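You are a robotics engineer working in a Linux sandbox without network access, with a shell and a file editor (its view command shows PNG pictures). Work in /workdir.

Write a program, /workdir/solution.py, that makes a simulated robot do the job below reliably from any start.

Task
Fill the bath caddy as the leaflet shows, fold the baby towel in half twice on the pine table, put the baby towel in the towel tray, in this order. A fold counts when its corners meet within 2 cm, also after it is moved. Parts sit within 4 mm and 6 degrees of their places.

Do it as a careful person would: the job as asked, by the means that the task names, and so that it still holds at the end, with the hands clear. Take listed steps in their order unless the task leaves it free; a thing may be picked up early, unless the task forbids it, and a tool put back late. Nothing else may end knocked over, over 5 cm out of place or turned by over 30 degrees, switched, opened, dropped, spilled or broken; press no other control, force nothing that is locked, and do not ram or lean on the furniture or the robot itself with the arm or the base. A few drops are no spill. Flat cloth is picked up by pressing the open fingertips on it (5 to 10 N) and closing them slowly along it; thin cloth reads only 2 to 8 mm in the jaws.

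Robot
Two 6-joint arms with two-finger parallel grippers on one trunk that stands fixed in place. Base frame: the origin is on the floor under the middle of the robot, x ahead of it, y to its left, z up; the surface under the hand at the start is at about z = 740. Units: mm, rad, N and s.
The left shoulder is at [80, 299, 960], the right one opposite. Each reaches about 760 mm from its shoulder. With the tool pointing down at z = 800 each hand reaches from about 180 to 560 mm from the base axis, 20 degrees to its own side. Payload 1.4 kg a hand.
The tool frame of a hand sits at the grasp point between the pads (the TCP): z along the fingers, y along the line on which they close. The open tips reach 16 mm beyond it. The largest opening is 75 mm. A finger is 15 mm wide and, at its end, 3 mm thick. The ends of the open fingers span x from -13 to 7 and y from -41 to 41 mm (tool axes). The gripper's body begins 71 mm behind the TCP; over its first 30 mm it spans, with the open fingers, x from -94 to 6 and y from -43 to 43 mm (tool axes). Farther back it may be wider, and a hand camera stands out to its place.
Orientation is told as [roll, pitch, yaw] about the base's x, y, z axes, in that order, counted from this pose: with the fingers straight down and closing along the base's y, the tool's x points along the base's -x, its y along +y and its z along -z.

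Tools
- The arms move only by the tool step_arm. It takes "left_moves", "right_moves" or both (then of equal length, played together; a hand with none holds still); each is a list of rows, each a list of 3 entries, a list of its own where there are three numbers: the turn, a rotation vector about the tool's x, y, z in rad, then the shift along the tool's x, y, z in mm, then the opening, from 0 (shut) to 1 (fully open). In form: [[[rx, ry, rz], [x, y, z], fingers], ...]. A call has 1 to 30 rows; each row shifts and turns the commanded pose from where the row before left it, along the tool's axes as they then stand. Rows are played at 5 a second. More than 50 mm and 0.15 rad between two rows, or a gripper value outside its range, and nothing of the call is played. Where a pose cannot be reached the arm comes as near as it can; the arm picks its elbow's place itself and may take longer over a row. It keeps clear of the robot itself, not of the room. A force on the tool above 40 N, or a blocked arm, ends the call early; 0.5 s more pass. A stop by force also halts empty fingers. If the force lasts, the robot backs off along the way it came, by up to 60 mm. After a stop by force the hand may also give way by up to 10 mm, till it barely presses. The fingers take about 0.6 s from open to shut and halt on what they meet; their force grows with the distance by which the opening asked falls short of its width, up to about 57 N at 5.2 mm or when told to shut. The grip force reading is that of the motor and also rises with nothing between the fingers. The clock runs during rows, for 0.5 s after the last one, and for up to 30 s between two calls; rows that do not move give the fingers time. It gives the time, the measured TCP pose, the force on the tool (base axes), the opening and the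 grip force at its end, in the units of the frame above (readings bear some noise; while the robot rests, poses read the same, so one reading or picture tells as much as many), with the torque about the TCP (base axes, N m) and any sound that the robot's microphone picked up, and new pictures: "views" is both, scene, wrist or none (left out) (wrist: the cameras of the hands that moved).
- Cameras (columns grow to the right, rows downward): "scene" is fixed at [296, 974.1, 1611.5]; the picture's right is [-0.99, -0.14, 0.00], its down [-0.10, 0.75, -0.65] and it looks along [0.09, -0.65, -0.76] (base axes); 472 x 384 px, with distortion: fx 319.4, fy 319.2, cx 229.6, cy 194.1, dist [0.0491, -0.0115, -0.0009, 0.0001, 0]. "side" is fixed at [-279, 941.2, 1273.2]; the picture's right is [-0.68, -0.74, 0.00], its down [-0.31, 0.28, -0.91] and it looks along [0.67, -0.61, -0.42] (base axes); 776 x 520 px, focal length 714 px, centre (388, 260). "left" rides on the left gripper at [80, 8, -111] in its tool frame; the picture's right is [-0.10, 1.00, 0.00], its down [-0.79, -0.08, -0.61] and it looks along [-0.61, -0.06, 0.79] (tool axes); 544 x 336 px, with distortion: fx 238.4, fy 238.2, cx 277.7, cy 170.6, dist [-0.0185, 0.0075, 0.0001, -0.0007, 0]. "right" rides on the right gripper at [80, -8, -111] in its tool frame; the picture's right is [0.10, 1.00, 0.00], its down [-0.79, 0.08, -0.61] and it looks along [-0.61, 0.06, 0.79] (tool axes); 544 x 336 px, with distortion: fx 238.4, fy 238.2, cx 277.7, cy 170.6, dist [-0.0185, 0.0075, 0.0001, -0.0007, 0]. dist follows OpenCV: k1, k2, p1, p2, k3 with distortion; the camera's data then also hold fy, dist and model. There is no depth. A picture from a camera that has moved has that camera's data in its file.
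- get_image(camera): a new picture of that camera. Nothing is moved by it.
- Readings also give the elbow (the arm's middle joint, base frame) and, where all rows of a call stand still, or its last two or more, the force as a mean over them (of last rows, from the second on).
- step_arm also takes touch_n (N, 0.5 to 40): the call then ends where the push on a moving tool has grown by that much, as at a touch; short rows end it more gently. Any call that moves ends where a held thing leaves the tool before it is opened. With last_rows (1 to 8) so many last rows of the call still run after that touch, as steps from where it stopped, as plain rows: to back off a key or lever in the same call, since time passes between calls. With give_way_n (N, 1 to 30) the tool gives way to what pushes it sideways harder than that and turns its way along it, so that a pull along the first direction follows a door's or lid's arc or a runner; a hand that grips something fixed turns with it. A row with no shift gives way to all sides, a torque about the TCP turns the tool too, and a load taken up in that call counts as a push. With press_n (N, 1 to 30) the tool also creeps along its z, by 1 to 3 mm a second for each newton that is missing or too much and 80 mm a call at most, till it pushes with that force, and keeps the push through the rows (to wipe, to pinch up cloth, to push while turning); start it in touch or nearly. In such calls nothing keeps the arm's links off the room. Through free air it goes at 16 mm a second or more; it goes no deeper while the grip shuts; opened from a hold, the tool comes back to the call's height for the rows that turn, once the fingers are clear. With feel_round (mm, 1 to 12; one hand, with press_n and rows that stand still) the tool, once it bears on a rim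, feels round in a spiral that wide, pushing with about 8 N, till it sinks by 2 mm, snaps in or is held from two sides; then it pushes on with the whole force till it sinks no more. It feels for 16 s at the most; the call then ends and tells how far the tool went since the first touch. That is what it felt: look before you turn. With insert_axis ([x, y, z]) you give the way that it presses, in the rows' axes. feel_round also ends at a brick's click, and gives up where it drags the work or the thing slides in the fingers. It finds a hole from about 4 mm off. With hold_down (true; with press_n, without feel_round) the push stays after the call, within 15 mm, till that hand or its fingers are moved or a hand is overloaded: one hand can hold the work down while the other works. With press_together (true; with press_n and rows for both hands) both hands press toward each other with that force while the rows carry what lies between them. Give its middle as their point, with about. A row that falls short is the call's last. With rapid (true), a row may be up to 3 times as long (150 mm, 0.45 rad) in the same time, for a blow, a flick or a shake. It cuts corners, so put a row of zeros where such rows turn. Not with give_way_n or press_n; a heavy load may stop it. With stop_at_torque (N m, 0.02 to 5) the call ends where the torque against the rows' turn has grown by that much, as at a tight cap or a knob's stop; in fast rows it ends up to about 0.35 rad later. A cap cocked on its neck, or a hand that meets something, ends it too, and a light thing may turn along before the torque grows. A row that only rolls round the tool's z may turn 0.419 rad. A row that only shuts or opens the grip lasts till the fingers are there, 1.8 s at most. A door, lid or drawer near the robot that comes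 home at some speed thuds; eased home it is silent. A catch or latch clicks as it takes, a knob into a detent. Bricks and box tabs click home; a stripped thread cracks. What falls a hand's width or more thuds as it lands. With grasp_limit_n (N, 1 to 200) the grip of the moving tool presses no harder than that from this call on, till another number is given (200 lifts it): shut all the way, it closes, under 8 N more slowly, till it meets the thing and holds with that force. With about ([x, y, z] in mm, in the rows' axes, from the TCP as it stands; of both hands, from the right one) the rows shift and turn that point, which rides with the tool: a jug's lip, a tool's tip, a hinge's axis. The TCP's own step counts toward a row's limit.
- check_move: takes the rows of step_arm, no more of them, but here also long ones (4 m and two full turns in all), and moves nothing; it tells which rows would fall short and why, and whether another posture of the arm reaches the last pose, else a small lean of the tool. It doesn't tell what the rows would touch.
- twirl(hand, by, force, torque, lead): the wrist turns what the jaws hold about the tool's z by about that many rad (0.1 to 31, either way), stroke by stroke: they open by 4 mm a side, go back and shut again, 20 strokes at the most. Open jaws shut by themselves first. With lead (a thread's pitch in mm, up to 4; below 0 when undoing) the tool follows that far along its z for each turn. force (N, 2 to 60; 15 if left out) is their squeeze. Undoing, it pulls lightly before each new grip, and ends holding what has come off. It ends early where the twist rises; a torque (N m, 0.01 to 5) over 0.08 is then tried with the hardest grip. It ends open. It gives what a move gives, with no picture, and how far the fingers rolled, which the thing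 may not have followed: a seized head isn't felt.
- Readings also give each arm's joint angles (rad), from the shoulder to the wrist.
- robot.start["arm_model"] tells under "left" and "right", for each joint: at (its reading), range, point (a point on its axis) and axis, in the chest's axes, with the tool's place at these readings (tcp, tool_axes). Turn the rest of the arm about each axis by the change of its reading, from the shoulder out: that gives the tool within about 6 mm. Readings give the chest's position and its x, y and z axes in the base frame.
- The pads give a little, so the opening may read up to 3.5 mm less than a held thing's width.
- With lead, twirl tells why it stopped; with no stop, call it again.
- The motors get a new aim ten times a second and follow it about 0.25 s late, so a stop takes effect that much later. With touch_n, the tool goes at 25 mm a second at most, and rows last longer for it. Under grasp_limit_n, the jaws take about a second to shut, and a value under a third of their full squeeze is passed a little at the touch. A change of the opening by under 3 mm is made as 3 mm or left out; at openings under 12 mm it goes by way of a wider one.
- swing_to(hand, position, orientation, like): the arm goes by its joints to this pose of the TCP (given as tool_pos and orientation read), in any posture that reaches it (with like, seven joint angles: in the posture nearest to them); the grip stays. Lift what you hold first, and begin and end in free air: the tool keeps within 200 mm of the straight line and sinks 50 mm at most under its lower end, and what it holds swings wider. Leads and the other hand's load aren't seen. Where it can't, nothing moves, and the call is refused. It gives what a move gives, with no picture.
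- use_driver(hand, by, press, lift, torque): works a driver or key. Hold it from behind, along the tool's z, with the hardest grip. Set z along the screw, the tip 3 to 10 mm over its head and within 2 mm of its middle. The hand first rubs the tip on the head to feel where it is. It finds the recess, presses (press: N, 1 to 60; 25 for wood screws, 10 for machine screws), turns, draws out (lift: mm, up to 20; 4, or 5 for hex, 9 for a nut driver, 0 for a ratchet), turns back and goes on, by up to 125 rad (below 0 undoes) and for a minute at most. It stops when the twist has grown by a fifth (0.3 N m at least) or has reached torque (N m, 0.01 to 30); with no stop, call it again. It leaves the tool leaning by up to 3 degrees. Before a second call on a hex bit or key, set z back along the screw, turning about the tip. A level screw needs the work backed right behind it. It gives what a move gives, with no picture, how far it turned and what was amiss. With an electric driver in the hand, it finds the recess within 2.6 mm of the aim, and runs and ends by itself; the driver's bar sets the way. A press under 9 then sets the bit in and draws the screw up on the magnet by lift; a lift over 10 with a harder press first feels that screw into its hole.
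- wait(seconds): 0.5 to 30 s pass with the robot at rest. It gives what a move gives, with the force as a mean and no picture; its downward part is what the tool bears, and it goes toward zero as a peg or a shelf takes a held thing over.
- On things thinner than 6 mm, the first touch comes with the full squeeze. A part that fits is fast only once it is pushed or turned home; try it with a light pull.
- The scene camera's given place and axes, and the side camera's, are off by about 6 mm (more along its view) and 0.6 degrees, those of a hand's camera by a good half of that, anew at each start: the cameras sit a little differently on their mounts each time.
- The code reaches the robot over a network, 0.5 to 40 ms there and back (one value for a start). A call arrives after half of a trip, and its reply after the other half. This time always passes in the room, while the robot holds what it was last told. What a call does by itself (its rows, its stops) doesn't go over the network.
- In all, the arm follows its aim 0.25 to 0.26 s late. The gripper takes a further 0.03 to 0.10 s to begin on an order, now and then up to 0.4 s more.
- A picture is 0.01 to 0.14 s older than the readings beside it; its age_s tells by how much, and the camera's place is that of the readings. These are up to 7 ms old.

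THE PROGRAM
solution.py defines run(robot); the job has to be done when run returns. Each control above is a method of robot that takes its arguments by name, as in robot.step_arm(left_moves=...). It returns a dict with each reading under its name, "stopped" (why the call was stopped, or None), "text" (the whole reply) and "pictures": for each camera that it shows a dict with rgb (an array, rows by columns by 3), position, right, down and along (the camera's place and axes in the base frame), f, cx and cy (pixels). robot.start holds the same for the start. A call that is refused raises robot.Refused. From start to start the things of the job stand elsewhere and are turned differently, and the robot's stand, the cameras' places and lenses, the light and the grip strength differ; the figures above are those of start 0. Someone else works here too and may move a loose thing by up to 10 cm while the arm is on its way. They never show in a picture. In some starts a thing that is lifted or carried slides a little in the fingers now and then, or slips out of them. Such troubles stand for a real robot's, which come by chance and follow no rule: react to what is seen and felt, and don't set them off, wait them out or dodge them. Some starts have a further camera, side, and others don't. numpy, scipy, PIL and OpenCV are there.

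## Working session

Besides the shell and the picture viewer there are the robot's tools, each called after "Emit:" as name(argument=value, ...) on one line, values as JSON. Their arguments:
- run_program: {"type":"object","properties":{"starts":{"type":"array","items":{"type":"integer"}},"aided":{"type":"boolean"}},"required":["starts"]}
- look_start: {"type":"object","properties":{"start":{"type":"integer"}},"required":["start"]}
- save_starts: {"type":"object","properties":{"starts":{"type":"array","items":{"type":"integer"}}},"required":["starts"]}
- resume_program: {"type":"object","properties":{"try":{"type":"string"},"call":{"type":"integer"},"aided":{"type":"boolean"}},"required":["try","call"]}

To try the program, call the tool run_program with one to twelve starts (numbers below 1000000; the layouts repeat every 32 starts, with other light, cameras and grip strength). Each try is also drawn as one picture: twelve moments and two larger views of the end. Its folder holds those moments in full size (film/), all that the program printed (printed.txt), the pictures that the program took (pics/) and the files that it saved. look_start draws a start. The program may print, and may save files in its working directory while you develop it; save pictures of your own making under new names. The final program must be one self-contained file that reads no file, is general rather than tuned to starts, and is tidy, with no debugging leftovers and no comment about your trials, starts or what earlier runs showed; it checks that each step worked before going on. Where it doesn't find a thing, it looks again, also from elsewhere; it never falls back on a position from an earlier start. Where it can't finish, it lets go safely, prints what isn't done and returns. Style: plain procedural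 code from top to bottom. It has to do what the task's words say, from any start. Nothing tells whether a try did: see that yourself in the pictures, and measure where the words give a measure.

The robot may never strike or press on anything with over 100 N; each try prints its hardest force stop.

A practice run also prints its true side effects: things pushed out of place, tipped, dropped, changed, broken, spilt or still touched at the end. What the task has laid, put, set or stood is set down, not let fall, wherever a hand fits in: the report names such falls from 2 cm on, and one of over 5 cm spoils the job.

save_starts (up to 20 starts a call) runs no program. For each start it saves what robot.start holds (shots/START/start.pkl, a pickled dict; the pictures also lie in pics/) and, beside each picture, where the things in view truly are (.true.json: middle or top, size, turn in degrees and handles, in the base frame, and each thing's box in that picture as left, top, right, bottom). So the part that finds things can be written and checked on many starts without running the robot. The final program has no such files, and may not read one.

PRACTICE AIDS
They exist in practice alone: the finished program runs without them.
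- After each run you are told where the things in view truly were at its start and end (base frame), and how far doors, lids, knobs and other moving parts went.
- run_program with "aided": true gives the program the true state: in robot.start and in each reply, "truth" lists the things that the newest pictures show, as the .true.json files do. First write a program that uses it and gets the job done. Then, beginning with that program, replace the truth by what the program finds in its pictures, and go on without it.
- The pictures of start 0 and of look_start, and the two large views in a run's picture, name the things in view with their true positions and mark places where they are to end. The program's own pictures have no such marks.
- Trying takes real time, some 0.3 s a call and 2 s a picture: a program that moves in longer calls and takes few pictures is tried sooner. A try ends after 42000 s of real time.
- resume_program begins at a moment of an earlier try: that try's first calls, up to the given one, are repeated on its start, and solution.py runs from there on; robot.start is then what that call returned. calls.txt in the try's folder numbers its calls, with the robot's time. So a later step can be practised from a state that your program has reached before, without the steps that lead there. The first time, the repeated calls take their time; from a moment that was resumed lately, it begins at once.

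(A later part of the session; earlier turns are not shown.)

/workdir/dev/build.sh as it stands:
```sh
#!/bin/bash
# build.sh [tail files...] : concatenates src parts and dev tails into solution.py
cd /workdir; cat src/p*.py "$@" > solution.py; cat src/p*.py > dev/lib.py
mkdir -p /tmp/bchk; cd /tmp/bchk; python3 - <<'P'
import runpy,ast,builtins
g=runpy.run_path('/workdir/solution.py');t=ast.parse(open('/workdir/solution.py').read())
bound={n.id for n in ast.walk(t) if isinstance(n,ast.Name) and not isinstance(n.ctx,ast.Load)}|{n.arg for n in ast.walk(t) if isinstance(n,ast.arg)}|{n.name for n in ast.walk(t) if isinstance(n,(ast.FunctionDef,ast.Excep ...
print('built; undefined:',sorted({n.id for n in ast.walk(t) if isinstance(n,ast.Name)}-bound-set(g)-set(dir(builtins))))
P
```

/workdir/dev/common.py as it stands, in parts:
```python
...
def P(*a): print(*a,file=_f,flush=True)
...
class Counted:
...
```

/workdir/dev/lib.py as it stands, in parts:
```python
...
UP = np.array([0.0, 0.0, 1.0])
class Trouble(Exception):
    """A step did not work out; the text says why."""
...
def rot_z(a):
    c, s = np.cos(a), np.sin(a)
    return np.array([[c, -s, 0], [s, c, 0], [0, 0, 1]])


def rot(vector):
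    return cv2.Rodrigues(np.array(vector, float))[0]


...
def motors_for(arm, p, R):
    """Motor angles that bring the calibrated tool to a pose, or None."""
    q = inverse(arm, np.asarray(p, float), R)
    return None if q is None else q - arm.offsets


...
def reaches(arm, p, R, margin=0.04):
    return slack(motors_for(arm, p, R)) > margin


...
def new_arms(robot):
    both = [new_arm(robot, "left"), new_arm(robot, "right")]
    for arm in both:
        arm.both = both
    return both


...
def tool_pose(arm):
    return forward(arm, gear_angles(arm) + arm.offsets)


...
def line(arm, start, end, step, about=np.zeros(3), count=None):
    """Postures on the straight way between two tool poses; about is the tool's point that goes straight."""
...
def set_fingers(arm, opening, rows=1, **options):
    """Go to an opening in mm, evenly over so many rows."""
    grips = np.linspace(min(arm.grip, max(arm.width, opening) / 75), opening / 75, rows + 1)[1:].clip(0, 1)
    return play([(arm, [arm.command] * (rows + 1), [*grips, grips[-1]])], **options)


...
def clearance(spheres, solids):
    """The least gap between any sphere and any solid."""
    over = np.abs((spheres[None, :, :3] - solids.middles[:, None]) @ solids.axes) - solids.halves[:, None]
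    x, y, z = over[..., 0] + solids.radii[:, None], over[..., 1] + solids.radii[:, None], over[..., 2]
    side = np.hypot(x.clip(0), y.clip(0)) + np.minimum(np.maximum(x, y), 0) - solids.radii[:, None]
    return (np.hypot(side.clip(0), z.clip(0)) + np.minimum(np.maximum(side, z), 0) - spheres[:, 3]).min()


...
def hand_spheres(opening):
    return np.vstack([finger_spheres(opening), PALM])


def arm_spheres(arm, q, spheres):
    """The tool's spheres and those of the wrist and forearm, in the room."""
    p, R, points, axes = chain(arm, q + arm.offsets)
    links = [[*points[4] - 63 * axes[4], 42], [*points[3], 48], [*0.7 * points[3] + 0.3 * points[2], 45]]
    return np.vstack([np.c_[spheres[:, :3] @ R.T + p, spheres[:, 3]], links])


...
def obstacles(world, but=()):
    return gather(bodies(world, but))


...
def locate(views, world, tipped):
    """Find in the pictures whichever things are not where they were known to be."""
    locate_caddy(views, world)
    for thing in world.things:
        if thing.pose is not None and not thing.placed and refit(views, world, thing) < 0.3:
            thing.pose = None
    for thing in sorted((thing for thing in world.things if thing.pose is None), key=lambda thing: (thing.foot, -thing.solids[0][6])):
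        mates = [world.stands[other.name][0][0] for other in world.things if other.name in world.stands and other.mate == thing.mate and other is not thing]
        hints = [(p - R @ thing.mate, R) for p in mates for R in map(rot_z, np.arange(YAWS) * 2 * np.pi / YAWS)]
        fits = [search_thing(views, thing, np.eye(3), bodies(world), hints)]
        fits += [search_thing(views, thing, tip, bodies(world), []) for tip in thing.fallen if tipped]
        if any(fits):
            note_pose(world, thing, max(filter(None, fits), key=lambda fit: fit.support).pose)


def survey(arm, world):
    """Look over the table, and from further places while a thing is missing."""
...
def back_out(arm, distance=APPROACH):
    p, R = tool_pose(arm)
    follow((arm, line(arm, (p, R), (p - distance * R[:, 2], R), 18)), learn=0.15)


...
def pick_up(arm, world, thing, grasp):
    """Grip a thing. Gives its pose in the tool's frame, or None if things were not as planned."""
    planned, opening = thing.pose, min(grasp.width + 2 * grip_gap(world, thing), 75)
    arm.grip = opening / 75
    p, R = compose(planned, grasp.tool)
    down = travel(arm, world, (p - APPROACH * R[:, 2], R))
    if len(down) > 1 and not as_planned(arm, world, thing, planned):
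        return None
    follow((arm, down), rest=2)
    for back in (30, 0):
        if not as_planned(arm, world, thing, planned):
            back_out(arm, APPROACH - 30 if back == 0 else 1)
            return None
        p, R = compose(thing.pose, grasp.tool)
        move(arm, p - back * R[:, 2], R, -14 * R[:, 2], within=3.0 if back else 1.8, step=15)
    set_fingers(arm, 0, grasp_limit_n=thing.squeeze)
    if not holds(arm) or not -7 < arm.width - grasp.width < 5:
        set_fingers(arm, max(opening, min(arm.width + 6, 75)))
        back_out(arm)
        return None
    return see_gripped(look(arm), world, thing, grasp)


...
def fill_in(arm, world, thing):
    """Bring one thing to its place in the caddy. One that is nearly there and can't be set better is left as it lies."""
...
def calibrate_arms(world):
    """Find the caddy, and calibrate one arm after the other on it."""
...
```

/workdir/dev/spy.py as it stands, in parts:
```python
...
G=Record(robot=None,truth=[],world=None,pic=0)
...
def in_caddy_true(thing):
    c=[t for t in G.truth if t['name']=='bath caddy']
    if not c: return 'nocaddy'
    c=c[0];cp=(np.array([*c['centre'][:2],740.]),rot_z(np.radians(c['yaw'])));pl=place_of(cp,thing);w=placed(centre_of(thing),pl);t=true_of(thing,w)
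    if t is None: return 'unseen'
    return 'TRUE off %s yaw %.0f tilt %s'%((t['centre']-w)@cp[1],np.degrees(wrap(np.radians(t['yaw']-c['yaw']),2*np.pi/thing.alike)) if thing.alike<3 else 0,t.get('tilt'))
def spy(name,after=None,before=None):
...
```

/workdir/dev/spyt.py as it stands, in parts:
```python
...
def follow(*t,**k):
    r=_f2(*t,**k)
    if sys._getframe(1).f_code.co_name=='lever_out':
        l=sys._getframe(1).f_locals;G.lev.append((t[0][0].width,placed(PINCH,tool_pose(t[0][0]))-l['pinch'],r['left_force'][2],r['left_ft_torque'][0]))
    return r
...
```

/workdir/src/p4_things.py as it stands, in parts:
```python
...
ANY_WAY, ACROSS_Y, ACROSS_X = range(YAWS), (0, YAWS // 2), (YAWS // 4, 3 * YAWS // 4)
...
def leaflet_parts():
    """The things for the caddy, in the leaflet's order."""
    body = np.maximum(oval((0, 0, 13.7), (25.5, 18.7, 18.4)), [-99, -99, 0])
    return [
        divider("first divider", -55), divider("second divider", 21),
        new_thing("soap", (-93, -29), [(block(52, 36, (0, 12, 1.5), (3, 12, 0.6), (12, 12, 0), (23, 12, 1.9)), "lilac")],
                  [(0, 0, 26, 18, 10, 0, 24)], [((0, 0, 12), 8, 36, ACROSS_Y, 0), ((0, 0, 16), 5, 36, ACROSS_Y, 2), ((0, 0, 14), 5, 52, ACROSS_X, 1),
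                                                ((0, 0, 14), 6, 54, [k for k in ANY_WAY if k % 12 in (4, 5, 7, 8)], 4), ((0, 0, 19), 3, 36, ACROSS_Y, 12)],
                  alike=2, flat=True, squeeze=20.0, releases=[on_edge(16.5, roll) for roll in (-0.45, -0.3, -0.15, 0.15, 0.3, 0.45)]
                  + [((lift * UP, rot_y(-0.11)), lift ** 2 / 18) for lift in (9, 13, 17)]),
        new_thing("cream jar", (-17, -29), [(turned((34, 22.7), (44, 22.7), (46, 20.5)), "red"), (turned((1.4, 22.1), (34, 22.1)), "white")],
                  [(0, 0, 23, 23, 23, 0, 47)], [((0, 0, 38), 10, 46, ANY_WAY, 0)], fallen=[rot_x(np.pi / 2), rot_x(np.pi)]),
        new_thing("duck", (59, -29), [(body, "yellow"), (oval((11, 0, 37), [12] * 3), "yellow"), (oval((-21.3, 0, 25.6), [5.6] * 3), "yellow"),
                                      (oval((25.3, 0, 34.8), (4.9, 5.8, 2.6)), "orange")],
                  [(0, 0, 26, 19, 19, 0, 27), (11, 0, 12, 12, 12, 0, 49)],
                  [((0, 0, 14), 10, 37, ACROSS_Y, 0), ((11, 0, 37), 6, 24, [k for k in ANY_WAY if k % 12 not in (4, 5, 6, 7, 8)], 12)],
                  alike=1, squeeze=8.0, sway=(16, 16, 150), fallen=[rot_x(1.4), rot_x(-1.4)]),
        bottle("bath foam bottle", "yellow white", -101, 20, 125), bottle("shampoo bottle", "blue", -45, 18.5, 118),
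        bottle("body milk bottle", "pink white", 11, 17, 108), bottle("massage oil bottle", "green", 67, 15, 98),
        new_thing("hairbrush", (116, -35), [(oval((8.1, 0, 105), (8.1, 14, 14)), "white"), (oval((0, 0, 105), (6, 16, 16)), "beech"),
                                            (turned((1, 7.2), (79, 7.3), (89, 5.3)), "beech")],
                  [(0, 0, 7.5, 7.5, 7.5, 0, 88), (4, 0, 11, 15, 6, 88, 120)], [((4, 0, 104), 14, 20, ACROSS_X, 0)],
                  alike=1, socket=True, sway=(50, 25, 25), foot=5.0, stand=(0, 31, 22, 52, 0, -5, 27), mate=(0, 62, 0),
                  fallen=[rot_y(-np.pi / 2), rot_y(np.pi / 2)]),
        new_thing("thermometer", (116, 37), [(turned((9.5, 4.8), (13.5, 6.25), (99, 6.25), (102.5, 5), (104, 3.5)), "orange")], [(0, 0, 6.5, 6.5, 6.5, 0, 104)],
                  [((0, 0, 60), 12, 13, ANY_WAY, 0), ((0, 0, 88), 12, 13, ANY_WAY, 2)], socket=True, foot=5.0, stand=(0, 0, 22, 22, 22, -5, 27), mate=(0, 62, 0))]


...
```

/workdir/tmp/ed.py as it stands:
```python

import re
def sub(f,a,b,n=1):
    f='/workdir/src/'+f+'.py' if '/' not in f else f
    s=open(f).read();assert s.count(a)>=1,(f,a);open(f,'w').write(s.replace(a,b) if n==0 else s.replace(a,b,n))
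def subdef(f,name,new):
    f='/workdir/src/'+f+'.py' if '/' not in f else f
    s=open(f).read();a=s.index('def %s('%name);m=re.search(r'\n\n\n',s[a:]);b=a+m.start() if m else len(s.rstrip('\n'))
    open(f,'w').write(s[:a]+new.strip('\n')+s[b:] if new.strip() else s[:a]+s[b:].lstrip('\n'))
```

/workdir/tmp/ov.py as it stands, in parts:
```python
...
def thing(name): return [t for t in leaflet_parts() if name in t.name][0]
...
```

```bash
cd /workdir && grep -H -E "^RECOVER" runs/*/log.txt | grep -E "left the tool|slipped" | sed 's/runs.//;s/.log.txt:RECOVER//;s/stopped in row.*now the//' | cut -c1-150; echo; ls -d runs/{051,052,053,054,078,093,119,130}_* | wc -l; grep -l "== duck" runs/*/log.txt | wc -l; cat src/p5_plan.py
```

```text
050_start9 373 bath foam bottle   [550.1 534.5 872. ] [([539.0, 529.0, 803.0], 4, 77.0)]
051_start23 599 shampoo bottle   [415.9 257.2 867.6] [([419.0, 259.0, 805.0], 1, 35.0)]
078_start15 607 massage oil bottle it slipped out of the fingers [377.9 425.6 855.5] [([381.0, 425.0, 813.0], 2, 24.0)]
078_start9 240 cream jar   [318.  423.1 831.5] [([320.0, 415.0, 763.0], 0, 115.0)]
093_start34 174 soap it slipped out of the fingers [291.1 624.  813.3] [([280.0, 615.0, 752.0], 0, -68.0)]
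093_start34 547 hairbrush   [274.7 223.7 894.6] [([275.0, 221.0, 805.0], 1, -96.0)]
119_start51 284 cream jar   [366.5 450.7 867.2] [([362.0, 470.0, 763.0], 0, -97.0)]
119_start71 202 soap   [402.8 745.6 809.3] [([405.0, 746.0, 752.0], 0, -122.0)]
119_start84 662 hairbrush   [295.7 187.9 897.7] [([291.0, 186.0, 805.0], 4, -88.0)]
130_start101 430 duck   [336.3 359.5 843.9] [([357.0, 412.0, 757.0], 96, 101.0)]
130_start101 1085 duck   [445.3 273.2 799.9] [([449.0, 261.0, 763.0], 97, -28.0)]
130_start101 1146 duck   [442.  273.6 795.3] [([451.0, 260.0, 761.0], 96, -16.0)]

66
65


# ------------------------------------------------------------------ planning

LEANS = np.arange(-1.3, 1.31, 0.1)
APPROACH = 70.0
GRIP_GAP, RELEASE_GAP = 7.0, 2.0
PALM = np.array([[x, y, -70, 17] for x in (-79, -56, -32, -9) for y in (-28, 0, 28)] + [[-44, 0, z, 33] for z in (-100, -130, -166)]
                + [[x, 8, -125, 16] for x in (5, 30, 55)] + [[88, 8, -118, 23]], float)


def finger_spheres(opening):
    """Spheres (x, y, z, radius) that fill the two fingers."""
    spheres = []
    for z in (14.5, 10, 5, 0, -6, -13, -21, -30, -40, -52):
        radius = np.interp(z, [-47, -27, -7, 3, 16], [23, 15, 9, 6, 3]) / 2
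        back = np.interp(z, [-48, -42, -33, -7, 16], [-93, -63, -45, -23, -5])
        spheres += [[x, side * (opening / 2 + radius), z, radius] for side in (1, -1)
                    for x in np.linspace(back + radius, 7 - radius, int((7 - back) / max(2 * radius, 7)) + 2)]
    return np.array(spheres)


def hand_spheres(opening):
    return np.vstack([finger_spheres(opening), PALM])


def arm_spheres(arm, q, spheres):
    """The tool's spheres and those of the wrist and forearm, in the room."""
    p, R, points, axes = chain(arm, q + arm.offsets)
    links = [[*points[4] - 63 * axes[4], 42], [*points[3], 48], [*0.7 * points[3] + 0.3 * points[2], 45]]
    return np.vstack([np.c_[spheres[:, :3] @ R.T + p, spheres[:, 3]], links])


def bodies(world, but=()):
    """The pose and solids of all that is known to stand about."""
    found = [((np.zeros(3), np.eye(3)), ROBOT_SOLIDS), (world.caddy, CADDY_SOLIDS), *world.stands.values()]
    if world.leaflet is not None:
        found.append(((world.leaflet[0], world.leaflet[1] @ rot_y(np.arctan(LEAFLET_SLOPE))), [LEAFLET_SOLID]))
    return found + [(thing.pose, thing.solids) for thing in world.things
                    if thing.pose is not None and all(thing is not other for other in but)]


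def obstacles(world, but=()):
    return gather(bodies(world, but))


def in_caddy(world, point):
    return np.abs(placed(point, invert(world.caddy))[:2] / [133, 71]).max() < 1


def grip_gap(world, thing):
    """How far from each side of a thing the open jaws come down."""
    return 4.0 if in_caddy(world, thing.pose[0]) and not thing.socket else GRIP_GAP


def lowest(spheres):
    return (spheres[:, 2] - spheres[:, 3]).min()


def grasps_of(thing):
    """Every way to hold a thing, with the tool's pose in the thing's frame; those that leave its foot out of sight
    are disliked, and so are those like one that has failed."""
    own = gather([((np.zeros(3), np.eye(3)), thing.solids)])
    grasps = []
    for number, (point, bite, width, ways, dislike) in enumerate(thing.grips):
        for way in ways:
            for step, lean in enumerate(LEANS):
                R = tool_axes(2 * np.pi * way / YAWS, lean)
                p = point - R[:, 2] * (16 - bite)
                if clearance(np.c_[PALM[:, :3] @ R.T + p, PALM[:, 3]], own) > 1:
                    across, _, along = (placed(thing.points, invert((p, R))) - [80, 8, -111]).T
                    unseen = np.clip(((across / along).max() + 0.12) / 0.03, 0, 3) ** 2
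                    tried = sum(number == key[0] and abs(wrap(way - key[1], YAWS)) < 3 and abs(step - key[2]) < 3 for key in thing.spurned)
                    grasps.append(Record(key=(number, way, step), tool=(p, R), point=np.array(point, float), width=width,
                                         dislike=dislike + unseen + 4 * tried))
    return grasps


def grasp_cost(arm, solids, pose, grasp, spheres, lift):
    """How awkward it is to come to a thing at this pose with open jaws, and to lift it; inf if it can't be done."""
    p, R = compose(pose, grasp.tool)
    if R[2, 2] > -0.2 or abs(R[2, 1]) > 0.3 + 0.15 * (pose[1][2, 2] > 0.8):
        return np.inf
    postures = []
    for offset in (0 * UP, lift * UP, -APPROACH * R[:, 2], lift / 2 * UP, -APPROACH / 2 * R[:, 2]):
        postures.append(motors_for(arm, p + offset, R))
        if slack(postures[-1]) < 0.035:
            return np.inf
    spheres = np.vstack([arm_spheres(arm, q, spheres) for q in postures])
    free, room, bend = clearance(spheres, solids), min(map(slack, postures)), min(elbow_bend(arm, q) for q in postures)
    if free < 0 or lowest(spheres) < TABLE + 0.5:
        return np.inf
    return ((max(10 - free, 0) / 3) ** 2 + (max(0.15 - room, 0) / 0.07) ** 2 + (max(1.15 - bend, 0) / 0.25) ** 2
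            + 3 * (1 + R[2, 2]) * (3 if R[2, 0] > 0 else 1) + (postures[0][5] / 2) ** 2)


def grasp_costs(arm, solids, pose, grasps, gap, lift):
    hands = {width: hand_spheres(min(width + 2 * gap, 75)) for width in {grasp.width for grasp in grasps}}
    return np.array([grasp_cost(arm, solids, pose, grasp, hands[grasp.width], lift) for grasp in grasps])


def ways_to_put(arm, solids, thing, grasps, pose, lift):
    """For each grasp, the cost of setting the thing at a pose or at the best one that is alike, and that pose."""
    costs = dict(zip((grasp.key for grasp in grasps), grasp_costs(arm, solids, pose, grasps, RELEASE_GAP, lift)))
    best = [min((costs.get((number, (way + turn) % YAWS, step), np.inf), turn) for turn in range(0, YAWS, YAWS // thing.alike))
            for number, way, step in (grasp.key for grasp in grasps)]
    return np.array([cost for cost, _ in best]), [(pose[0], pose[1] @ rot_z(2 * np.pi * turn / YAWS)) for _, turn in best]


def place_of(caddy, thing):
    return compose(caddy, (thing.place, np.eye(3)))


def is_near_place(world, thing):
    return thing.pose is not None and is_upright(thing.pose) and np.linalg.norm(thing.pose[0] - place_of(world.caddy, thing)[0]) < 15


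def turn_off(thing, pose, place):
    """How far a thing at this pose is turned from its place."""
    return wrap(yaw_of(pose[1]) - yaw_of(place[1]), 2 * np.pi / thing.alike) * (thing.alike < YAWS)


def cheapest(picks, puts, grasps, final):
    costs, poses = puts
    k = (picks + costs).argmin()
    return Record(cost=picks[k] + costs[k], grasp=grasps[k], goal=poses[k], final=final)


def free_spot(world, solids, avoid=()):
    """An empty spot of the table within easy reach, away from the points to avoid.
    The table is known to reach as far as things have stood on it."""
    def worth(spot):
        gap = clearance(np.array([[*spot + 20 * UP, 0]]), solids)
        return (min([gap, 90, *(np.linalg.norm(spot - point) - 130 for point in avoid)]) - 4 * max(50 - gap, 0)
                - 0.1 * np.linalg.norm(spot[:2] - [350, 350]))
    near, left = min([340, *(p[0] + 25 for p in world.stood)]), max([745, *(p[1] - 25 for p in world.stood)])
    return max((spot for spot in grid(np.array([400, 565, TABLE]), 150, 240, 15) if spot[0] >= near and spot[1] <= left), key=worth)


def halts(world, thing, solids):
    """Poses at which a thing may be gripped anew: turned where it stands or at its place, or at a free spot."""
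    (p, R), place, spot = thing.pose, place_of(world.caddy, thing), free_spot(world, solids)
    turns = [rot_z(turn) for turn in np.radians([-120, -90, -60, -30, 30, 60, 90, 120])]
    middle = np.r_[placed(thing.points.mean(0), thing.pose)[:2], TABLE]
    lying = [compose((spot, rot_z(yaw)), (p - middle, R)) for yaw in np.radians(range(0, 360, 30)) if not is_upright(thing.pose)]
    if thing.foot:
        return lying + [(place[0], turn @ place[1]) for turn in turns if thing.alike == 1]
    return (lying + [(p, turn @ rot_z(yaw_of(R))) for turn in turns if is_upright(thing.pose) and thing.alike < YAWS]
            + [(spot, rot_z(yaw)) for yaw in np.arange(0, 2 * np.pi / thing.alike - 0.01, np.pi / 6)])


def plan_transfer(arm, world, thing, gone=()):
    """The grasp for a thing and the pose to bring it to: its place or, where no grasp does for both, a halt on the way."""
    solids, grasps = obstacles(world, [thing, *gone]), grasps_of(thing)
    dislikes, place = np.array([grasp.dislike for grasp in grasps]), place_of(world.caddy, thing)
    if is_near_place(world, thing) and abs(turn_off(thing, thing.pose, place)) < 0.3:
        thing.pose = thing.pose[0], rot_z(-turn_off(thing, thing.pose, place) * thing.flat) @ thing.pose[1]
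        return cheapest(grasp_costs(arm, solids, thing.pose, grasps, grip_gap(world, thing), 20), (dislikes, [place] * len(grasps)), grasps, True)
    picks = grasp_costs(arm, solids, thing.pose, grasps, grip_gap(world, thing), 45) + dislikes
    steep = (np.abs(LEANS[[grasp.key[2] for grasp in grasps]]) - 0.4).clip(0) * 15 * len(thing.spurned) * thing.socket
    puts = []
    for off, dislike in [((np.zeros(3), np.eye(3)), 0), *thing.releases]:
        costs, poses = ways_to_put(arm, solids, thing, grasps, compose(place, off), 56 - placed(thing.points, off)[:, 2].min())
        puts.append((costs + dislike + steep, poses))
    plans = [cheapest(picks, put, grasps, True) for put in puts]
    last = np.min([costs for costs, _ in puts], 0) + dislikes
    if min(plan.cost for plan in plans) > 10 + picks.min() + last.min():
        for halt in halts(world, thing, solids):
            if halt[0] is thing.pose[0] or not is_upright(halt):
                put = grasp_costs(arm, solids, halt, grasps, GRIP_GAP, 5 if is_upright(halt) else 56), [halt] * len(grasps)
            else:
                put = ways_to_put(arm, solids, thing, grasps, halt, 56)
            plans.append(cheapest(picks, put, grasps, thing.foot > 0 and is_upright(halt)))
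            if np.isfinite(plans[-1].cost):
                plans[-1].cost += 8 + (grasp_costs(arm, solids, halt, grasps, GRIP_GAP, 45) + last).min()
    return min(plans, key=lambda plan: plan.cost)


def plan_aside(arm, world, thing, avoid):
    solids, grasps = obstacles(world, [thing]), grasps_of(thing)
    picks = grasp_costs(arm, solids, thing.pose, grasps, GRIP_GAP, 45) + [grasp.dislike for grasp in grasps]
    spot = free_spot(world, solids, avoid)
    return min((cheapest(picks, ways_to_put(arm, solids, thing, grasps, (spot, rot_z(yaw)), 30), grasps, False)
                for yaw in np.arange(0, 2 * np.pi / thing.alike - 0.01, np.pi / 4)), key=lambda plan: plan.cost)


def next_move(arm, world, thing):
    """The thing to move and its plan: this one, or first another that stands in the hand's way."""
    plan = plan_transfer(arm, world, thing)
    ends = [thing.pose[0], place_of(world.caddy, thing)[0]]
    ends += [end - 120 * rot_z(heading(arm, end))[:, 0] for end in ends]
    loose = [other for other in world.things if other is not thing and other.pose is not None and not other.placed and not other.foot]
    loose.sort(key=lambda other: min(np.linalg.norm(other.pose[0] - end) for end in ends))
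    for count in range(1, len(loose) + 1 if plan.cost > 20 else 0):
        if plan_transfer(arm, world, thing, loose[:count]).cost < min(plan.cost - 12, 30):
            aside = plan_aside(arm, world, loose[count - 1], ends)
            if np.isfinite(aside.cost):
                return loose[count - 1], aside
    return thing, plan


def leanings(arm, p, R):
    """A tool's axes, leaning more and more outward or inward."""
    return (rot(-lean * rot_z(heading(arm, p))[:, 1]) @ R for lean in sorted(0.04 * np.arange(-18, 23), key=abs))


def lifted(arm, pose, height):
    """A pose above another, leaning as far as the arm needs for that."""
    p = np.asarray(pose[0], float) + height * UP
    return p, next((R for R in leanings(arm, p, pose[1]) if reaches(arm, p, R, 0.03)), pose[1])


def raised(arm, q, spheres, height):
    """A posture above the given one in which the spheres are over a height, leaning as far as that takes."""
    p, R = forward(arm, q + arm.offsets)
    for leaned in leanings(arm, p, R):
        rise = max(height - p[2] - ((spheres[:, :3] @ leaned[2]) - spheres[:, 3]).min(), 0)
        above = motors_for(arm, p + rise * UP, leaned)
        if slack(above) > 0.02:
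            return above
    return q


def route(arm, solids, spheres, goal, least):
    """Postures to a goal on the lowest way over a least height that keeps the spheres clear."""
    def gap(q):
        body = arm_spheres(arm, q, spheres)
        return min(clearance(body, solids), lowest(body) - TABLE)

    wanted, ways = min(22, gap(arm.q) - 2, gap(goal) - 2), []
    for height in np.arange(least, TABLE + 231, 20):
        stops = [arm.q, raised(arm, arm.q, spheres, height), raised(arm, goal, spheres, height), goal]
        legs = [joint_line(a, b, 0.06) for a, b in zip(stops, stops[1:])]
        ways.append((min(min(map(gap, legs[0] + legs[2])) - wanted, min(map(gap, legs[1])) - 22), legs))
        if ways[-1][0] >= 0:
            break
    return max(ways, key=lambda way: way[0])[1]
```

```bash
cd /workdir && grep -l "towel slipped" runs/*/log.txt | wc -l; grep -h "TROUBLE" runs/1[0-3]*/log.txt | sed 's/TROUBLE [0-9]* //;s/row [0-9]*//' | cut -c1-70 | sort | uniq -c | sort -rn | head; cat dev/spy.py | cut -c1-260
```

```text
0
      6 the arms fell short of their goal
      3 stopped in  (left hand): the held thing left the tool; the commanded p
      3 stopped in  (left hand): the force on the tool passed its limit at 40 
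      2 the towel's edge was not caught
      2 stopped in  (left hand): the force on the tool passed its limit at 45 
      1 the cloth was not pinched up
      1 stopped in  (left hand): the force on the tool passed its limit at 42 

# ---- dev logging by wrapping
import functools,traceback
NAMES={'first divider':'caddy divider','second divider':'caddy divider','soap':'baby soap','duck':'little duck','thermometer':'bath thermometer','hairbrush':'baby hairbrush'}
G=Record(robot=None,truth=[],world=None,pic=0)
def true_of(thing,near=None):
    c=[t for t in G.truth if t['name']==NAMES.get(thing.name,thing.name)]
    if not c: return None
    return min(c,key=lambda t:np.linalg.norm(np.array(t['centre'])-near)) if near is not None else c[0]
def centre_of(thing):
    pts=np.vstack([p for p,_ in thing.parts]);c=pts.max(0)/2+(0.5 if 'jar' in thing.name else -.5 if 'brush' in thing.name else .2 if 'divider' in thing.name else 0)
    return c*[0,0,1]+([3,0,0] if 'brush' in thing.name else 0)
def err(thing,pose):
    if pose is None: return 'None'
    c=placed(centre_of(thing),pose);t=true_of(thing,c)
    if t is None: return 'notruth'
    e=c-t['centre'];s='e%.0f,%.0f,%.0f'%tuple(e)
    if thing.alike<3: s+=' y%.0f'%np.degrees(wrap(yaw_of(pose[1])-np.radians(t['yaw']),2*np.pi/thing.alike))
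    return s+' t%.0f/%s'%(np.degrees(np.arccos(min(pose[1][2,2],1))),t.get('tilt'))
def in_caddy_true(thing):
    c=[t for t in G.truth if t['name']=='bath caddy']
    if not c: return 'nocaddy'
    c=c[0];cp=(np.array([*c['centre'][:2],740.]),rot_z(np.radians(c['yaw'])));pl=place_of(cp,thing);w=placed(centre_of(thing),pl);t=true_of(thing,w)
    if t is None: return 'unseen'
    return 'TRUE off %s yaw %.0f tilt %s'%((t['centre']-w)@cp[1],np.degrees(wrap(np.radians(t['yaw']-c['yaw']),2*np.pi/thing.alike)) if thing.alike<3 else 0,t.get('tilt'))
def spy(name,after=None,before=None):
    f=globals()[name]
    @functools.wraps(f)
    def g(*a,**k):
        if before: before(*a,**k)
        r=f(*a,**k)
        if after: after(r,*a,**k)
        return r
    globals()[name]=g
LASTFIT=[]
def _look(r,arm):
    G.truth=G.robot.last.get('truth',[]);G.view=r;r.n=G.robot.n
    if KEEP: pickle.dump((pack(r),G.truth),open('v%d.pkl'%r.n,'wb'))
KEEP=True
def pack(v):
    d={k:x for k,x in vars(v).items() if k in('rgb','hidden','p','R','focal','centre','dist','tool','angles')};d['rgb']=cv2.imencode('.png',v.rgb)[1];d['hidden']=cv2.imencode('.png',v.hidden.astype(np.uint8))[1];return d
spy('look',_look)
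spy('fit_outline',lambda r,*a,**k:LASTFIT.append('s%.2f n%d'%r[1:]))
spy('fit_caddy',lambda r,*a,**k:LASTFIT.append('cs%.2f n%d'%r[1:3]))
V=1
def _refit(r,views,world,thing,*a):
    if thing is G.thing or r<.3: P('  refit',G.robot.n,thing.name,'%.2f'%r,LASTFIT[-1],err(thing,thing.pose))
G.thing=None
spy('refit',_refit)
spy('see_in_hand',lambda r,view,world,thing,grasp,held:P('  SLID' if r[1] else '  hand',G.robot.n,LASTFIT[-2:],err(thing,compose(view.tool,r[0])),'d',r[0][0]-held[0],rot_vector(r[0][1]@held[1].T)*1e3,'w',G.robot.arms[0].width),lambda *a:LASTFIT.clear())
spy('likeliest_error',lambda r,ray,misses,rim:P('  AIM',r,len(misses)) if misses else None)
def _sb(arm,p,R,about,depth): G.m0=miss(arm,p,R,about)
spy('sink',lambda r,arm,p,R,about,depth:P('  SINK',G.robot.n,'h %.1f'%(depth-1+r[2]),'miss',G.m0,'at',r[:2],'end',-miss(arm,p,R,about)[:2]),_sb)
spy('see_caddy',lambda r,view,world,caddy,*a:P('  caddy',LASTFIT[-1],(r[0]-caddy[0],rot_vector(r[1]@caddy[1].T)*1e3)))
spy('move',lambda r,arm,p,R,back=None,**k:P('  move',G.robot.n,r) if back is not None and np.linalg.norm(r)>2 else None)
def _nm(r,arm,world,thing):
    m,pl=r;G.thing=m;P('PLAN',G.robot.n,m.name,'final' if pl.final else pl.goal[0],'c%.0f'%pl.cost,pl.grasp.key[:2],'l%.1f'%LEANS[pl.grasp.key[2]],m.pose[0])
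spy('next_move',_nm)
spy('pick_up',lambda r,arm,world,thing,grasp:P(' picked',G.robot.n,r is not None,'w',arm.width,LASTFIT[-1:],None if r is None else (placed(thing.pose[0],invert(tool_pose(arm)))-r[0])))
spy('let_go',None,lambda arm,world,thing,grasp:P(' letgo',G.robot.n,'z %.1f'%(thing.pose[0][2]-744),G.robot.last.get(arm.hand+'_force')))
spy('sits_right',lambda r,views,world,thing,lee:P(' SITS' if len(views)==1 else ' FINAL',G.robot.n,thing.name,r,LASTFIT[-1],None if thing.pose is None else (placed(centre_of(thing),compose(invert(world.caddy),thing.pose))-thing.place-centre_of(thing),round(np.
def _survey(r,arm,world):
    G.truth=G.robot.get_image(camera='scene').get('truth',[])
    P('survey',G.robot.n,[(t.name[:5],err(t,t.pose)) for t in world.things if not t.placed],world.leaflet[0])
spy('survey',_survey)
spy('fill_in',None,lambda arm,world,thing:P('==',thing.name,'mark',mark(G.robot)))
def started(robot):
    import os,glob
    G.robot=robot
def auto_resume(robot):
    """find the state file of the resumed moment from RESUME table"""
    import glob,os
    p=np.array(robot.start['left_tool_pos']);best=None
    for run,n in RESUME:
        r,L,Rt=resume(robot,run,n);d=np.linalg.norm(forward(as_drawn(L),L.q)[0]-p)
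        if best is None or d<best[0]: best=(d,r,L,Rt,run,n)
    P('resumed',best[0],best[4:]);G.robot=best[1]
    for a in best[2:4]: a.robot=best[1]
    return best[1:4]
_follow=follow
def follow(*tracks,**k):
    r=_follow(*tracks,**k);arm,ps=tracks[0]
    if arm.hand=='left' and G.thing is not None:
        e=forward(arm,ps[-1]+arm.offsets)[0]-tool_pose(arm)[0]
        if k.get('settle'): print(json.dumps([G.robot.n,list(ps[-1]),list(ps[-5]),list(arm.q),list(arm.command),list(gear_angles(arm)),list(e)]),file=_g,flush=True)
    return r
_g=open('land.txt','w')

spy('recover',None,lambda arm,world:P('RECOVER',G.robot.n,G.thing.name,str(sys.exc_info()[1])[:90],tool_pose(arm)[0],[(t['centre'],t.get('tilt'),t.get('yaw')) for t in G.robot.get_image(camera='scene').get('truth',[]) if t['name']==NAMES.get(G.thing.name,G.thi

spy('regain_command',None,lambda arm,reply:P('REGAIN',G.robot.n,arm.hand,reply['stopped'],(arm.command-arm.q)*1e3))
def renew(world):
    for t,n in zip(world.things,leaflet_parts()):
        for k,v in vars(n).items():
            if k not in('pose','placed','askew','alarms','spurned'): setattr(t,k,v)
    world.eased=getattr(world,'eased',False)
```

```bash
cd /workdir/tmp && python3 - <<'E'
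from ed import *
sub('p6_caddy','for tip in thing.fallen if tipped]','for tip in thing.fallen if tipped or thing.spurned]')
sub('p6_caddy','''        set_fingers(arm, max(opening, min(arm.width + 6, 75)))
        back_out(arm)
        return None''','''        set_fingers(arm, max(opening, min(arm.width + 6, 75)))
        back_out(arm)
        thing.pose = None
        thing.spurned.append(grasp.key)
        return None''')
sub('p4_things','''[((0, 0, 14), 10, 37, ACROSS_Y, 0), ((11, 0, 37), 6, 24, [k for k in ANY_WAY if k % 12 not in (4, 5, 6, 7, 8)], 12)],''',
'''[((0, 0, 14), 10, 37, ACROSS_Y, 0), ((11, 0, 37), 6, 24, [k for k in ANY_WAY if k % 12 not in (4, 5, 6, 7, 8)], 12),
                   ((0, 0, 15), 8, 51, ACROSS_X, 25)],''')
E
cd ..; cat > dev/tail_drop.py <<'E'

def _begin(world): G.robot.arms=world.arms;G.robot.extra=world
spy('calibrate_arms',None,_begin)
G.dropped=set();_lift=lift
def lift(arm,h):
    _lift(arm,h);t=G.thing
    if t.name in G.dropped or 'divider' in t.name or t.name not in DROP: return
    G.dropped.add(t.name);p,R=tool_pose(arm);rng=np.random.default_rng(int(abs(p[0])*1000))
    for k in range(40):
        d=rot_z(rng.uniform(0,6.3))[:,0];Q=rot((.7 if t.name in('duck','cream jar') else .35)*np.cross(UP,d))@R;q=p+(10 if 'bottle' in t.name else 25)*UP+20*d*(t.foot>0)
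        if reaches(arm,q,Q,.05) and clearance(arm_spheres(arm,motors_for(arm,q,Q),hand_spheres(75)),obstacles(G.robot.extra,[t]))>5:
            follow((arm,line(arm,(p,R),(q,Q),15)));break
    set_fingers(arm,min(arm.width+14,75));arm.robot.wait(seconds=3)
    raise Trouble('dropped')
DROP=['duck','cream jar','bath foam bottle','massage oil bottle','hairbrush','thermometer']
def run(robot):
    robot=G.robot=Counted(robot);robot.cap=2500
    world = Record(arms=new_arms(robot), things=leaflet_parts(), caddy=None, leaflet=None, tray=None, stands={}, stood=[], doubted=True, folds=0, eased=False)
    try:
        calibrate_arms(world);survey(world.arms[0],world)
        for t in world.things:
            if t.name in DROP or 'divider' in t.name:
                try: fill_in(world.arms[0],world,t)
                except Trouble as e: P('FAILED',t.name,e);t.placed=True
                G.truth=G.robot.get_image(camera='scene').get('truth',[]);P('END',t.name,t.placed,t.askew,in_caddy_true(t))
    except Exception: P(traceback.format_exc()[-600:])
    except Cap: P('Error: CAP')
def print(*a,**k):
    if k: __import__('builtins').print(*a,**k)
E
dev/build.sh dev/common.py dev/spy.py dev/spyt.py dev/tail_drop.py; head -8 dev/common.py | cut -c1-200
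```

```text
built; undefined: ['RESUME']

import pickle,time,sys,json
sys.path.insert(0,'/workdir/tmp')
np.set_printoptions(precision=1,suppress=True,linewidth=220)
_f=open('log.txt','w')
def P(*a): print(*a,file=_f,flush=True)
def TR(robot,cam='scene'):
    r=robot.get_image(camera=cam);return {t['name']:t for t in r['truth']}
```

Emit:
run_program(starts=[130,134,141,149], aided=true)

```text
start 130: the program ran to its end; ended at 1049 s after 668 calls; force stops 0; side effects: none; picture: runs/132_start130/film.png
truly, at the start (base frame, mm): bath caddy middle [464.0, 318.0, 760.0], turned -92.0 degrees; bath foam bottle middle [516.0, 555.0, 802.0], turned -66.0 degrees; shampoo bottle middle [469.0, 700.0, 799.0], turned 146.0 degrees; body milk bottle middle [608.0, 455.0, 794.0], turned -162.0 degrees; massage oil bottle middle [320.0, 694.0, 789.0], turned 178.0 degrees; caddy divider middle [361.0, 597.0, 769.0], turned -87.0 degrees; caddy divider middle [364.0, 545.0, 769.0], turned -87.0 degrees; baby soap middle [285.0, 625.0, 752.0], turned -90.0 degrees; cream jar middle [309.0, 470.0, 763.0], turned -91.0 degrees; little duck middle [300.0, 370.0, 764.0], turned 152.0 degrees; baby hairbrush middle [275.0, 222.0, 805.0], turned -104.0 degrees; bath thermometer middle [336.0, 210.0, 797.0], turned -104.0 degrees; baby towel middle [433.0, 31.0, 745.0], its own corners [[263.0, 159.0, 743.0], [266.0, -101.0, 743.0], [602.0, -75.0, 743.0], [602.0, 152.0, 743.0]], 94% lying open; pine table top [595.0, 200.0, 740.0], turned -90.0 degrees; towel tray top [483.0, -239.0, 744.0], turned -100.0 degrees; slotted block middle [363.0, 571.0, 750.0], turned -87.0 degrees
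truly, at the end (base frame, mm): bath caddy middle [464.0, 318.0, 760.0], turned -92.0 degrees; bath foam bottle middle [509.0, 416.0, 808.0], turned 52.0 degrees; shampoo bottle middle [469.0, 700.0, 799.0], turned 146.0 degrees; body milk bottle middle [608.0, 455.0, 794.0], turned -162.0 degrees; massage oil bottle middle [502.0, 250.0, 795.0], turned 127.0 degrees; caddy divider middle [437.0, 374.0, 769.0], turned -92.0 degrees; caddy divider middle [434.0, 298.0, 769.0], turned -92.0 degrees; baby soap middle [285.0, 625.0, 752.0], turned -90.0 degrees; cream jar middle [434.0, 335.0, 769.0], turned -134.0 degrees; little duck middle [235.0, 459.0, 755.0], turned -137.0 degrees; baby hairbrush middle [414.0, 237.0, 771.0], turned -168.0 degrees; bath thermometer middle [497.0, 200.0, 798.0], turned -110.0 degrees; baby towel middle [433.0, 31.0, 745.0], its own corners [[263.0, 159.0, 743.0], [266.0, -101.0, 743.0], [602.0, -75.0, 743.0], [602.0, 152.0, 743.0]], 94% lying open; pine table top [595.0, 200.0, 740.0], turned -90.0 degrees; towel tray top [483.0, -239.0, 744.0], turned -100.0 degrees; brush block middle [314.0, 216.0, 756.0], turned -104.0 degrees

start 134: the program ran to its end; ended at 1137 s after 650 calls; force stops 0; side effects: bp duck on the floor; bp brush on the floor; picture: runs/132_start134/film.png
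truly, at the start (base frame, mm): bath caddy middle [474.0, 358.0, 760.0], turned 83.0 degrees; bath foam bottle middle [594.0, 589.0, 802.0], turned 166.0 degrees; shampoo bottle middle [546.0, 655.0, 799.0], turned 29.0 degrees; body milk bottle middle [494.0, 732.0, 794.0], turned -86.0 degrees; massage oil bottle middle [499.0, 593.0, 789.0], turned 119.0 degrees; caddy divider middle [320.0, 660.0, 769.0], turned -79.0 degrees; caddy divider middle [329.0, 609.0, 769.0], turned -79.0 degrees; baby soap middle [233.0, 658.0, 752.0], turned -117.0 degrees; cream jar middle [298.0, 346.0, 763.0], turned 42.0 degrees; little duck middle [308.0, 445.0, 764.0], turned -141.0 degrees; baby hairbrush middle [270.0, 245.0, 805.0], turned -118.0 degrees; bath thermometer middle [326.0, 218.0, 797.0], turned -118.0 degrees; baby towel middle [410.0, 50.0, 745.0], its own corners [[241.0, 178.0, 743.0], [243.0, -81.0, 743.0], [579.0, -56.0, 743.0], [579.0, 169.0, 743.0]], 97% lying open; pine table top [595.0, 200.0, 740.0], turned -90.0 degrees; towel tray top [469.0, -255.0, 744.0], turned -92.0 degrees; brush block middle [298.0, 232.0, 756.0], turned -118.0 degrees
truly, at the end (base frame, mm): bath caddy middle [474.0, 358.0, 760.0], turned 83.0 degrees; bath foam bottle middle [424.0, 262.0, 808.0], turned 105.0 degrees; shampoo bottle middle [546.0, 655.0, 799.0], turned 29.0 degrees; body milk bottle middle [494.0, 732.0, 794.0], turned -86.0 degrees; massage oil bottle middle [443.0, 429.0, 795.0], turned -162.0 degrees; caddy divider middle [505.0, 376.0, 769.0], turned -97.0 degrees; caddy divider middle [497.0, 300.0, 769.0], turned -97.0 degrees; baby soap middle [233.0, 658.0, 752.0], turned -117.0 degrees; cream jar middle [501.0, 337.0, 769.0], turned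 68.0 degrees; little duck middle [-131.0, 331.0, 17.0], turned -167.0 degrees; baby hairbrush middle [128.0, 407.0, 10.0], turned 118.0 degrees; bath thermometer middle [277.0, 200.0, 747.0], turned 75.0 degrees; baby towel middle [410.0, 49.0, 745.0], its own corners [[241.0, 178.0, 743.0], [243.0, -81.0, 743.0], [579.0, -56.0, 743.0], [579.0, 169.0, 743.0]], 97% lying open; pine table top [595.0, 200.0, 740.0], turned -90.0 degrees; towel tray top [469.0, -255.0, 744.0], turned -92.0 degrees; brush block middle [305.0, 228.0, 756.0], turned -118.0 degrees

start 141: the program ran to its end; ended at 1271 s after 753 calls; force stops 0; side effects: none; picture: runs/132_start141/film.png
truly, at the start (base frame, mm): bath caddy middle [523.0, 329.0, 760.0], turned -89.0 degrees; bath foam bottle middle [334.0, 729.0, 802.0], turned 113.0 degrees; shampoo bottle middle [331.0, 396.0, 799.0], turned 178.0 degrees; body milk bottle middle [492.0, 525.0, 794.0], turned -52.0 degrees; massage oil bottle middle [508.0, 679.0, 789.0], turned 55.0 degrees; caddy divider middle [405.0, 575.0, 769.0], turned -114.0 degrees; caddy divider middle [383.0, 528.0, 769.0], turned -114.0 degrees; baby soap middle [250.0, 404.0, 752.0], turned -63.0 degrees; cream jar middle [346.0, 315.0, 763.0], turned 126.0 degrees; little duck middle [618.0, 634.0, 764.0], turned 151.0 degrees; baby hairbrush middle [309.0, 217.0, 805.0], turned -78.0 degrees; bath thermometer middle [369.0, 233.0, 797.0], turned -78.0 degrees; baby towel middle [425.0, 51.0, 745.0], its own corners [[259.0, 183.0, 743.0], [255.0, -76.0, 743.0], [591.0, -59.0, 743.0], [597.0, 167.0, 743.0]], 95% lying open; pine table top [595.0, 200.0, 740.0], turned -90.0 degrees; towel tray top [503.0, -244.0, 744.0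], turned -106.0 degrees; slotted block middle [394.0, 552.0, 750.0], turned -114.0 degrees
truly, at the end (base frame, mm): bath caddy middle [523.0, 329.0, 760.0], turned -89.0 degrees; bath foam bottle middle [373.0, 769.0, 759.0], turned 117.0 degrees; shampoo bottle middle [331.0, 396.0, 799.0], turned 178.0 degrees; body milk bottle middle [492.0, 525.0, 794.0], turned -52.0 degrees; massage oil bottle middle [565.0, 263.0, 795.0], turned -16.0 degrees; caddy divider middle [492.0, 383.0, 769.0], turned -89.0 degrees; caddy divider middle [494.0, 308.0, 769.0], turned -88.0 degrees; baby soap middle [250.0, 404.0, 752.0], turned -63.0 degrees; cream jar middle [494.0, 344.0, 769.0], turned -70.0 degrees; little duck middle [559.0, 701.0, 755.0], turned -40.0 degrees; baby hairbrush middle [342.0, 305.0, 748.0], turned 17.0 degrees; bath thermometer middle [565.0, 214.0, 798.0], turned -44.0 degrees; baby towel middle [425.0, 51.0, 745.0], its own corners [[259.0, 183.0, 743.0], [255.0, -76.0, 743.0], [591.0, -59.0, 743.0], [597.0, 167.0, 743.0]], 95% lying open; pine table top [595.0, 200.0, 740.0], turned -90.0 degrees; towel tray top [503.0, -244.0, 744.0], turned -106.0 degrees; brush block middle [350.0, 229.0, 756.0], turned -74.0 degrees

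start 149: the program ran to its end; ended at 836 s after 544 calls; force stops 0; side effects: none; picture: runs/132_start149/film.png
truly, at the start (base frame, mm): bath caddy middle [409.0, 308.0, 760.0], turned -90.0 degrees; bath foam bottle middle [290.0, 719.0, 802.0], turned -15.0 degrees; shampoo bottle middle [548.0, 436.0, 799.0], turned -82.0 degrees; body milk bottle middle [240.0, 444.0, 794.0], turned 23.0 degrees; massage oil bottle middle [522.0, 636.0, 789.0], turned -36.0 degrees; caddy divider middle [236.0, 581.0, 769.0], turned -99.0 degrees; caddy divider middle [228.0, 530.0, 769.0], turned -99.0 degrees; baby soap middle [392.0, 517.0, 752.0], turned 110.0 degrees; cream jar middle [256.0, 334.0, 763.0], turned -106.0 degrees; little duck middle [585.0, 277.0, 764.0], turned 37.0 degrees; baby hairbrush middle [206.0, 245.0, 805.0], turned -111.0 degrees; bath thermometer middle [265.0, 226.0, 797.0], turned -111.0 degrees; baby towel middle [413.0, 6.0, 745.0], its own corners [[237.0, 126.0, 743.0], [253.0, -133.0, 743.0], [587.0, -92.0, 743.0], [576.0, 134.0, 743.0]], 96% lying open; pine table top [545.0, 150.0, 740.0], turned -90.0 degrees; towel tray top [383.0, -286.0, 744.0], turned -119.0 degrees; slotted block middle [232.0, 556.0, 750.0], turned -99.0 degrees
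truly, at the end (base frame, mm): bath caddy middle [409.0, 308.0, 760.0], turned -90.0 degrees; bath foam bottle middle [450.0, 409.0, 808.0], turned -29.0 degrees; shampoo bottle middle [548.0, 436.0, 799.0], turned -82.0 degrees; body milk bottle middle [240.0, 444.0, 794.0], turned 23.0 degrees; massage oil bottle middle [448.0, 240.0, 795.0], turned -139.0 degrees; caddy divider middle [381.0, 363.0, 769.0], turned -90.0 degrees; caddy divider middle [379.0, 287.0, 769.0], turned -90.0 degrees; baby soap middle [392.0, 517.0, 752.0], turned 110.0 degrees; cream jar middle [379.0, 323.0, 769.0], turned 37.0 degrees; little duck middle [623.0, 237.0, 757.0], turned 117.0 degrees; baby hairbrush middle [311.0, 269.0, 766.0], turned -87.0 degrees; bath thermometer middle [277.0, 220.0, 797.0], turned -128.0 degrees; baby towel middle [413.0, 6.0, 745.0], its own corners [[237.0, 126.0, 743.0], [253.0, -133.0, 743.0], [587.0, -92.0, 743.0], [576.0, 134.0, 743.0]], 96% lying open; pine table top [545.0, 150.0, 740.0], turned -90.0 degrees; towel tray top [383.0, -286.0, 744.0], turned -119.0 degrees; towel tray middle [383.0, -286.0, 754.0], turned -119.0 degrees
```

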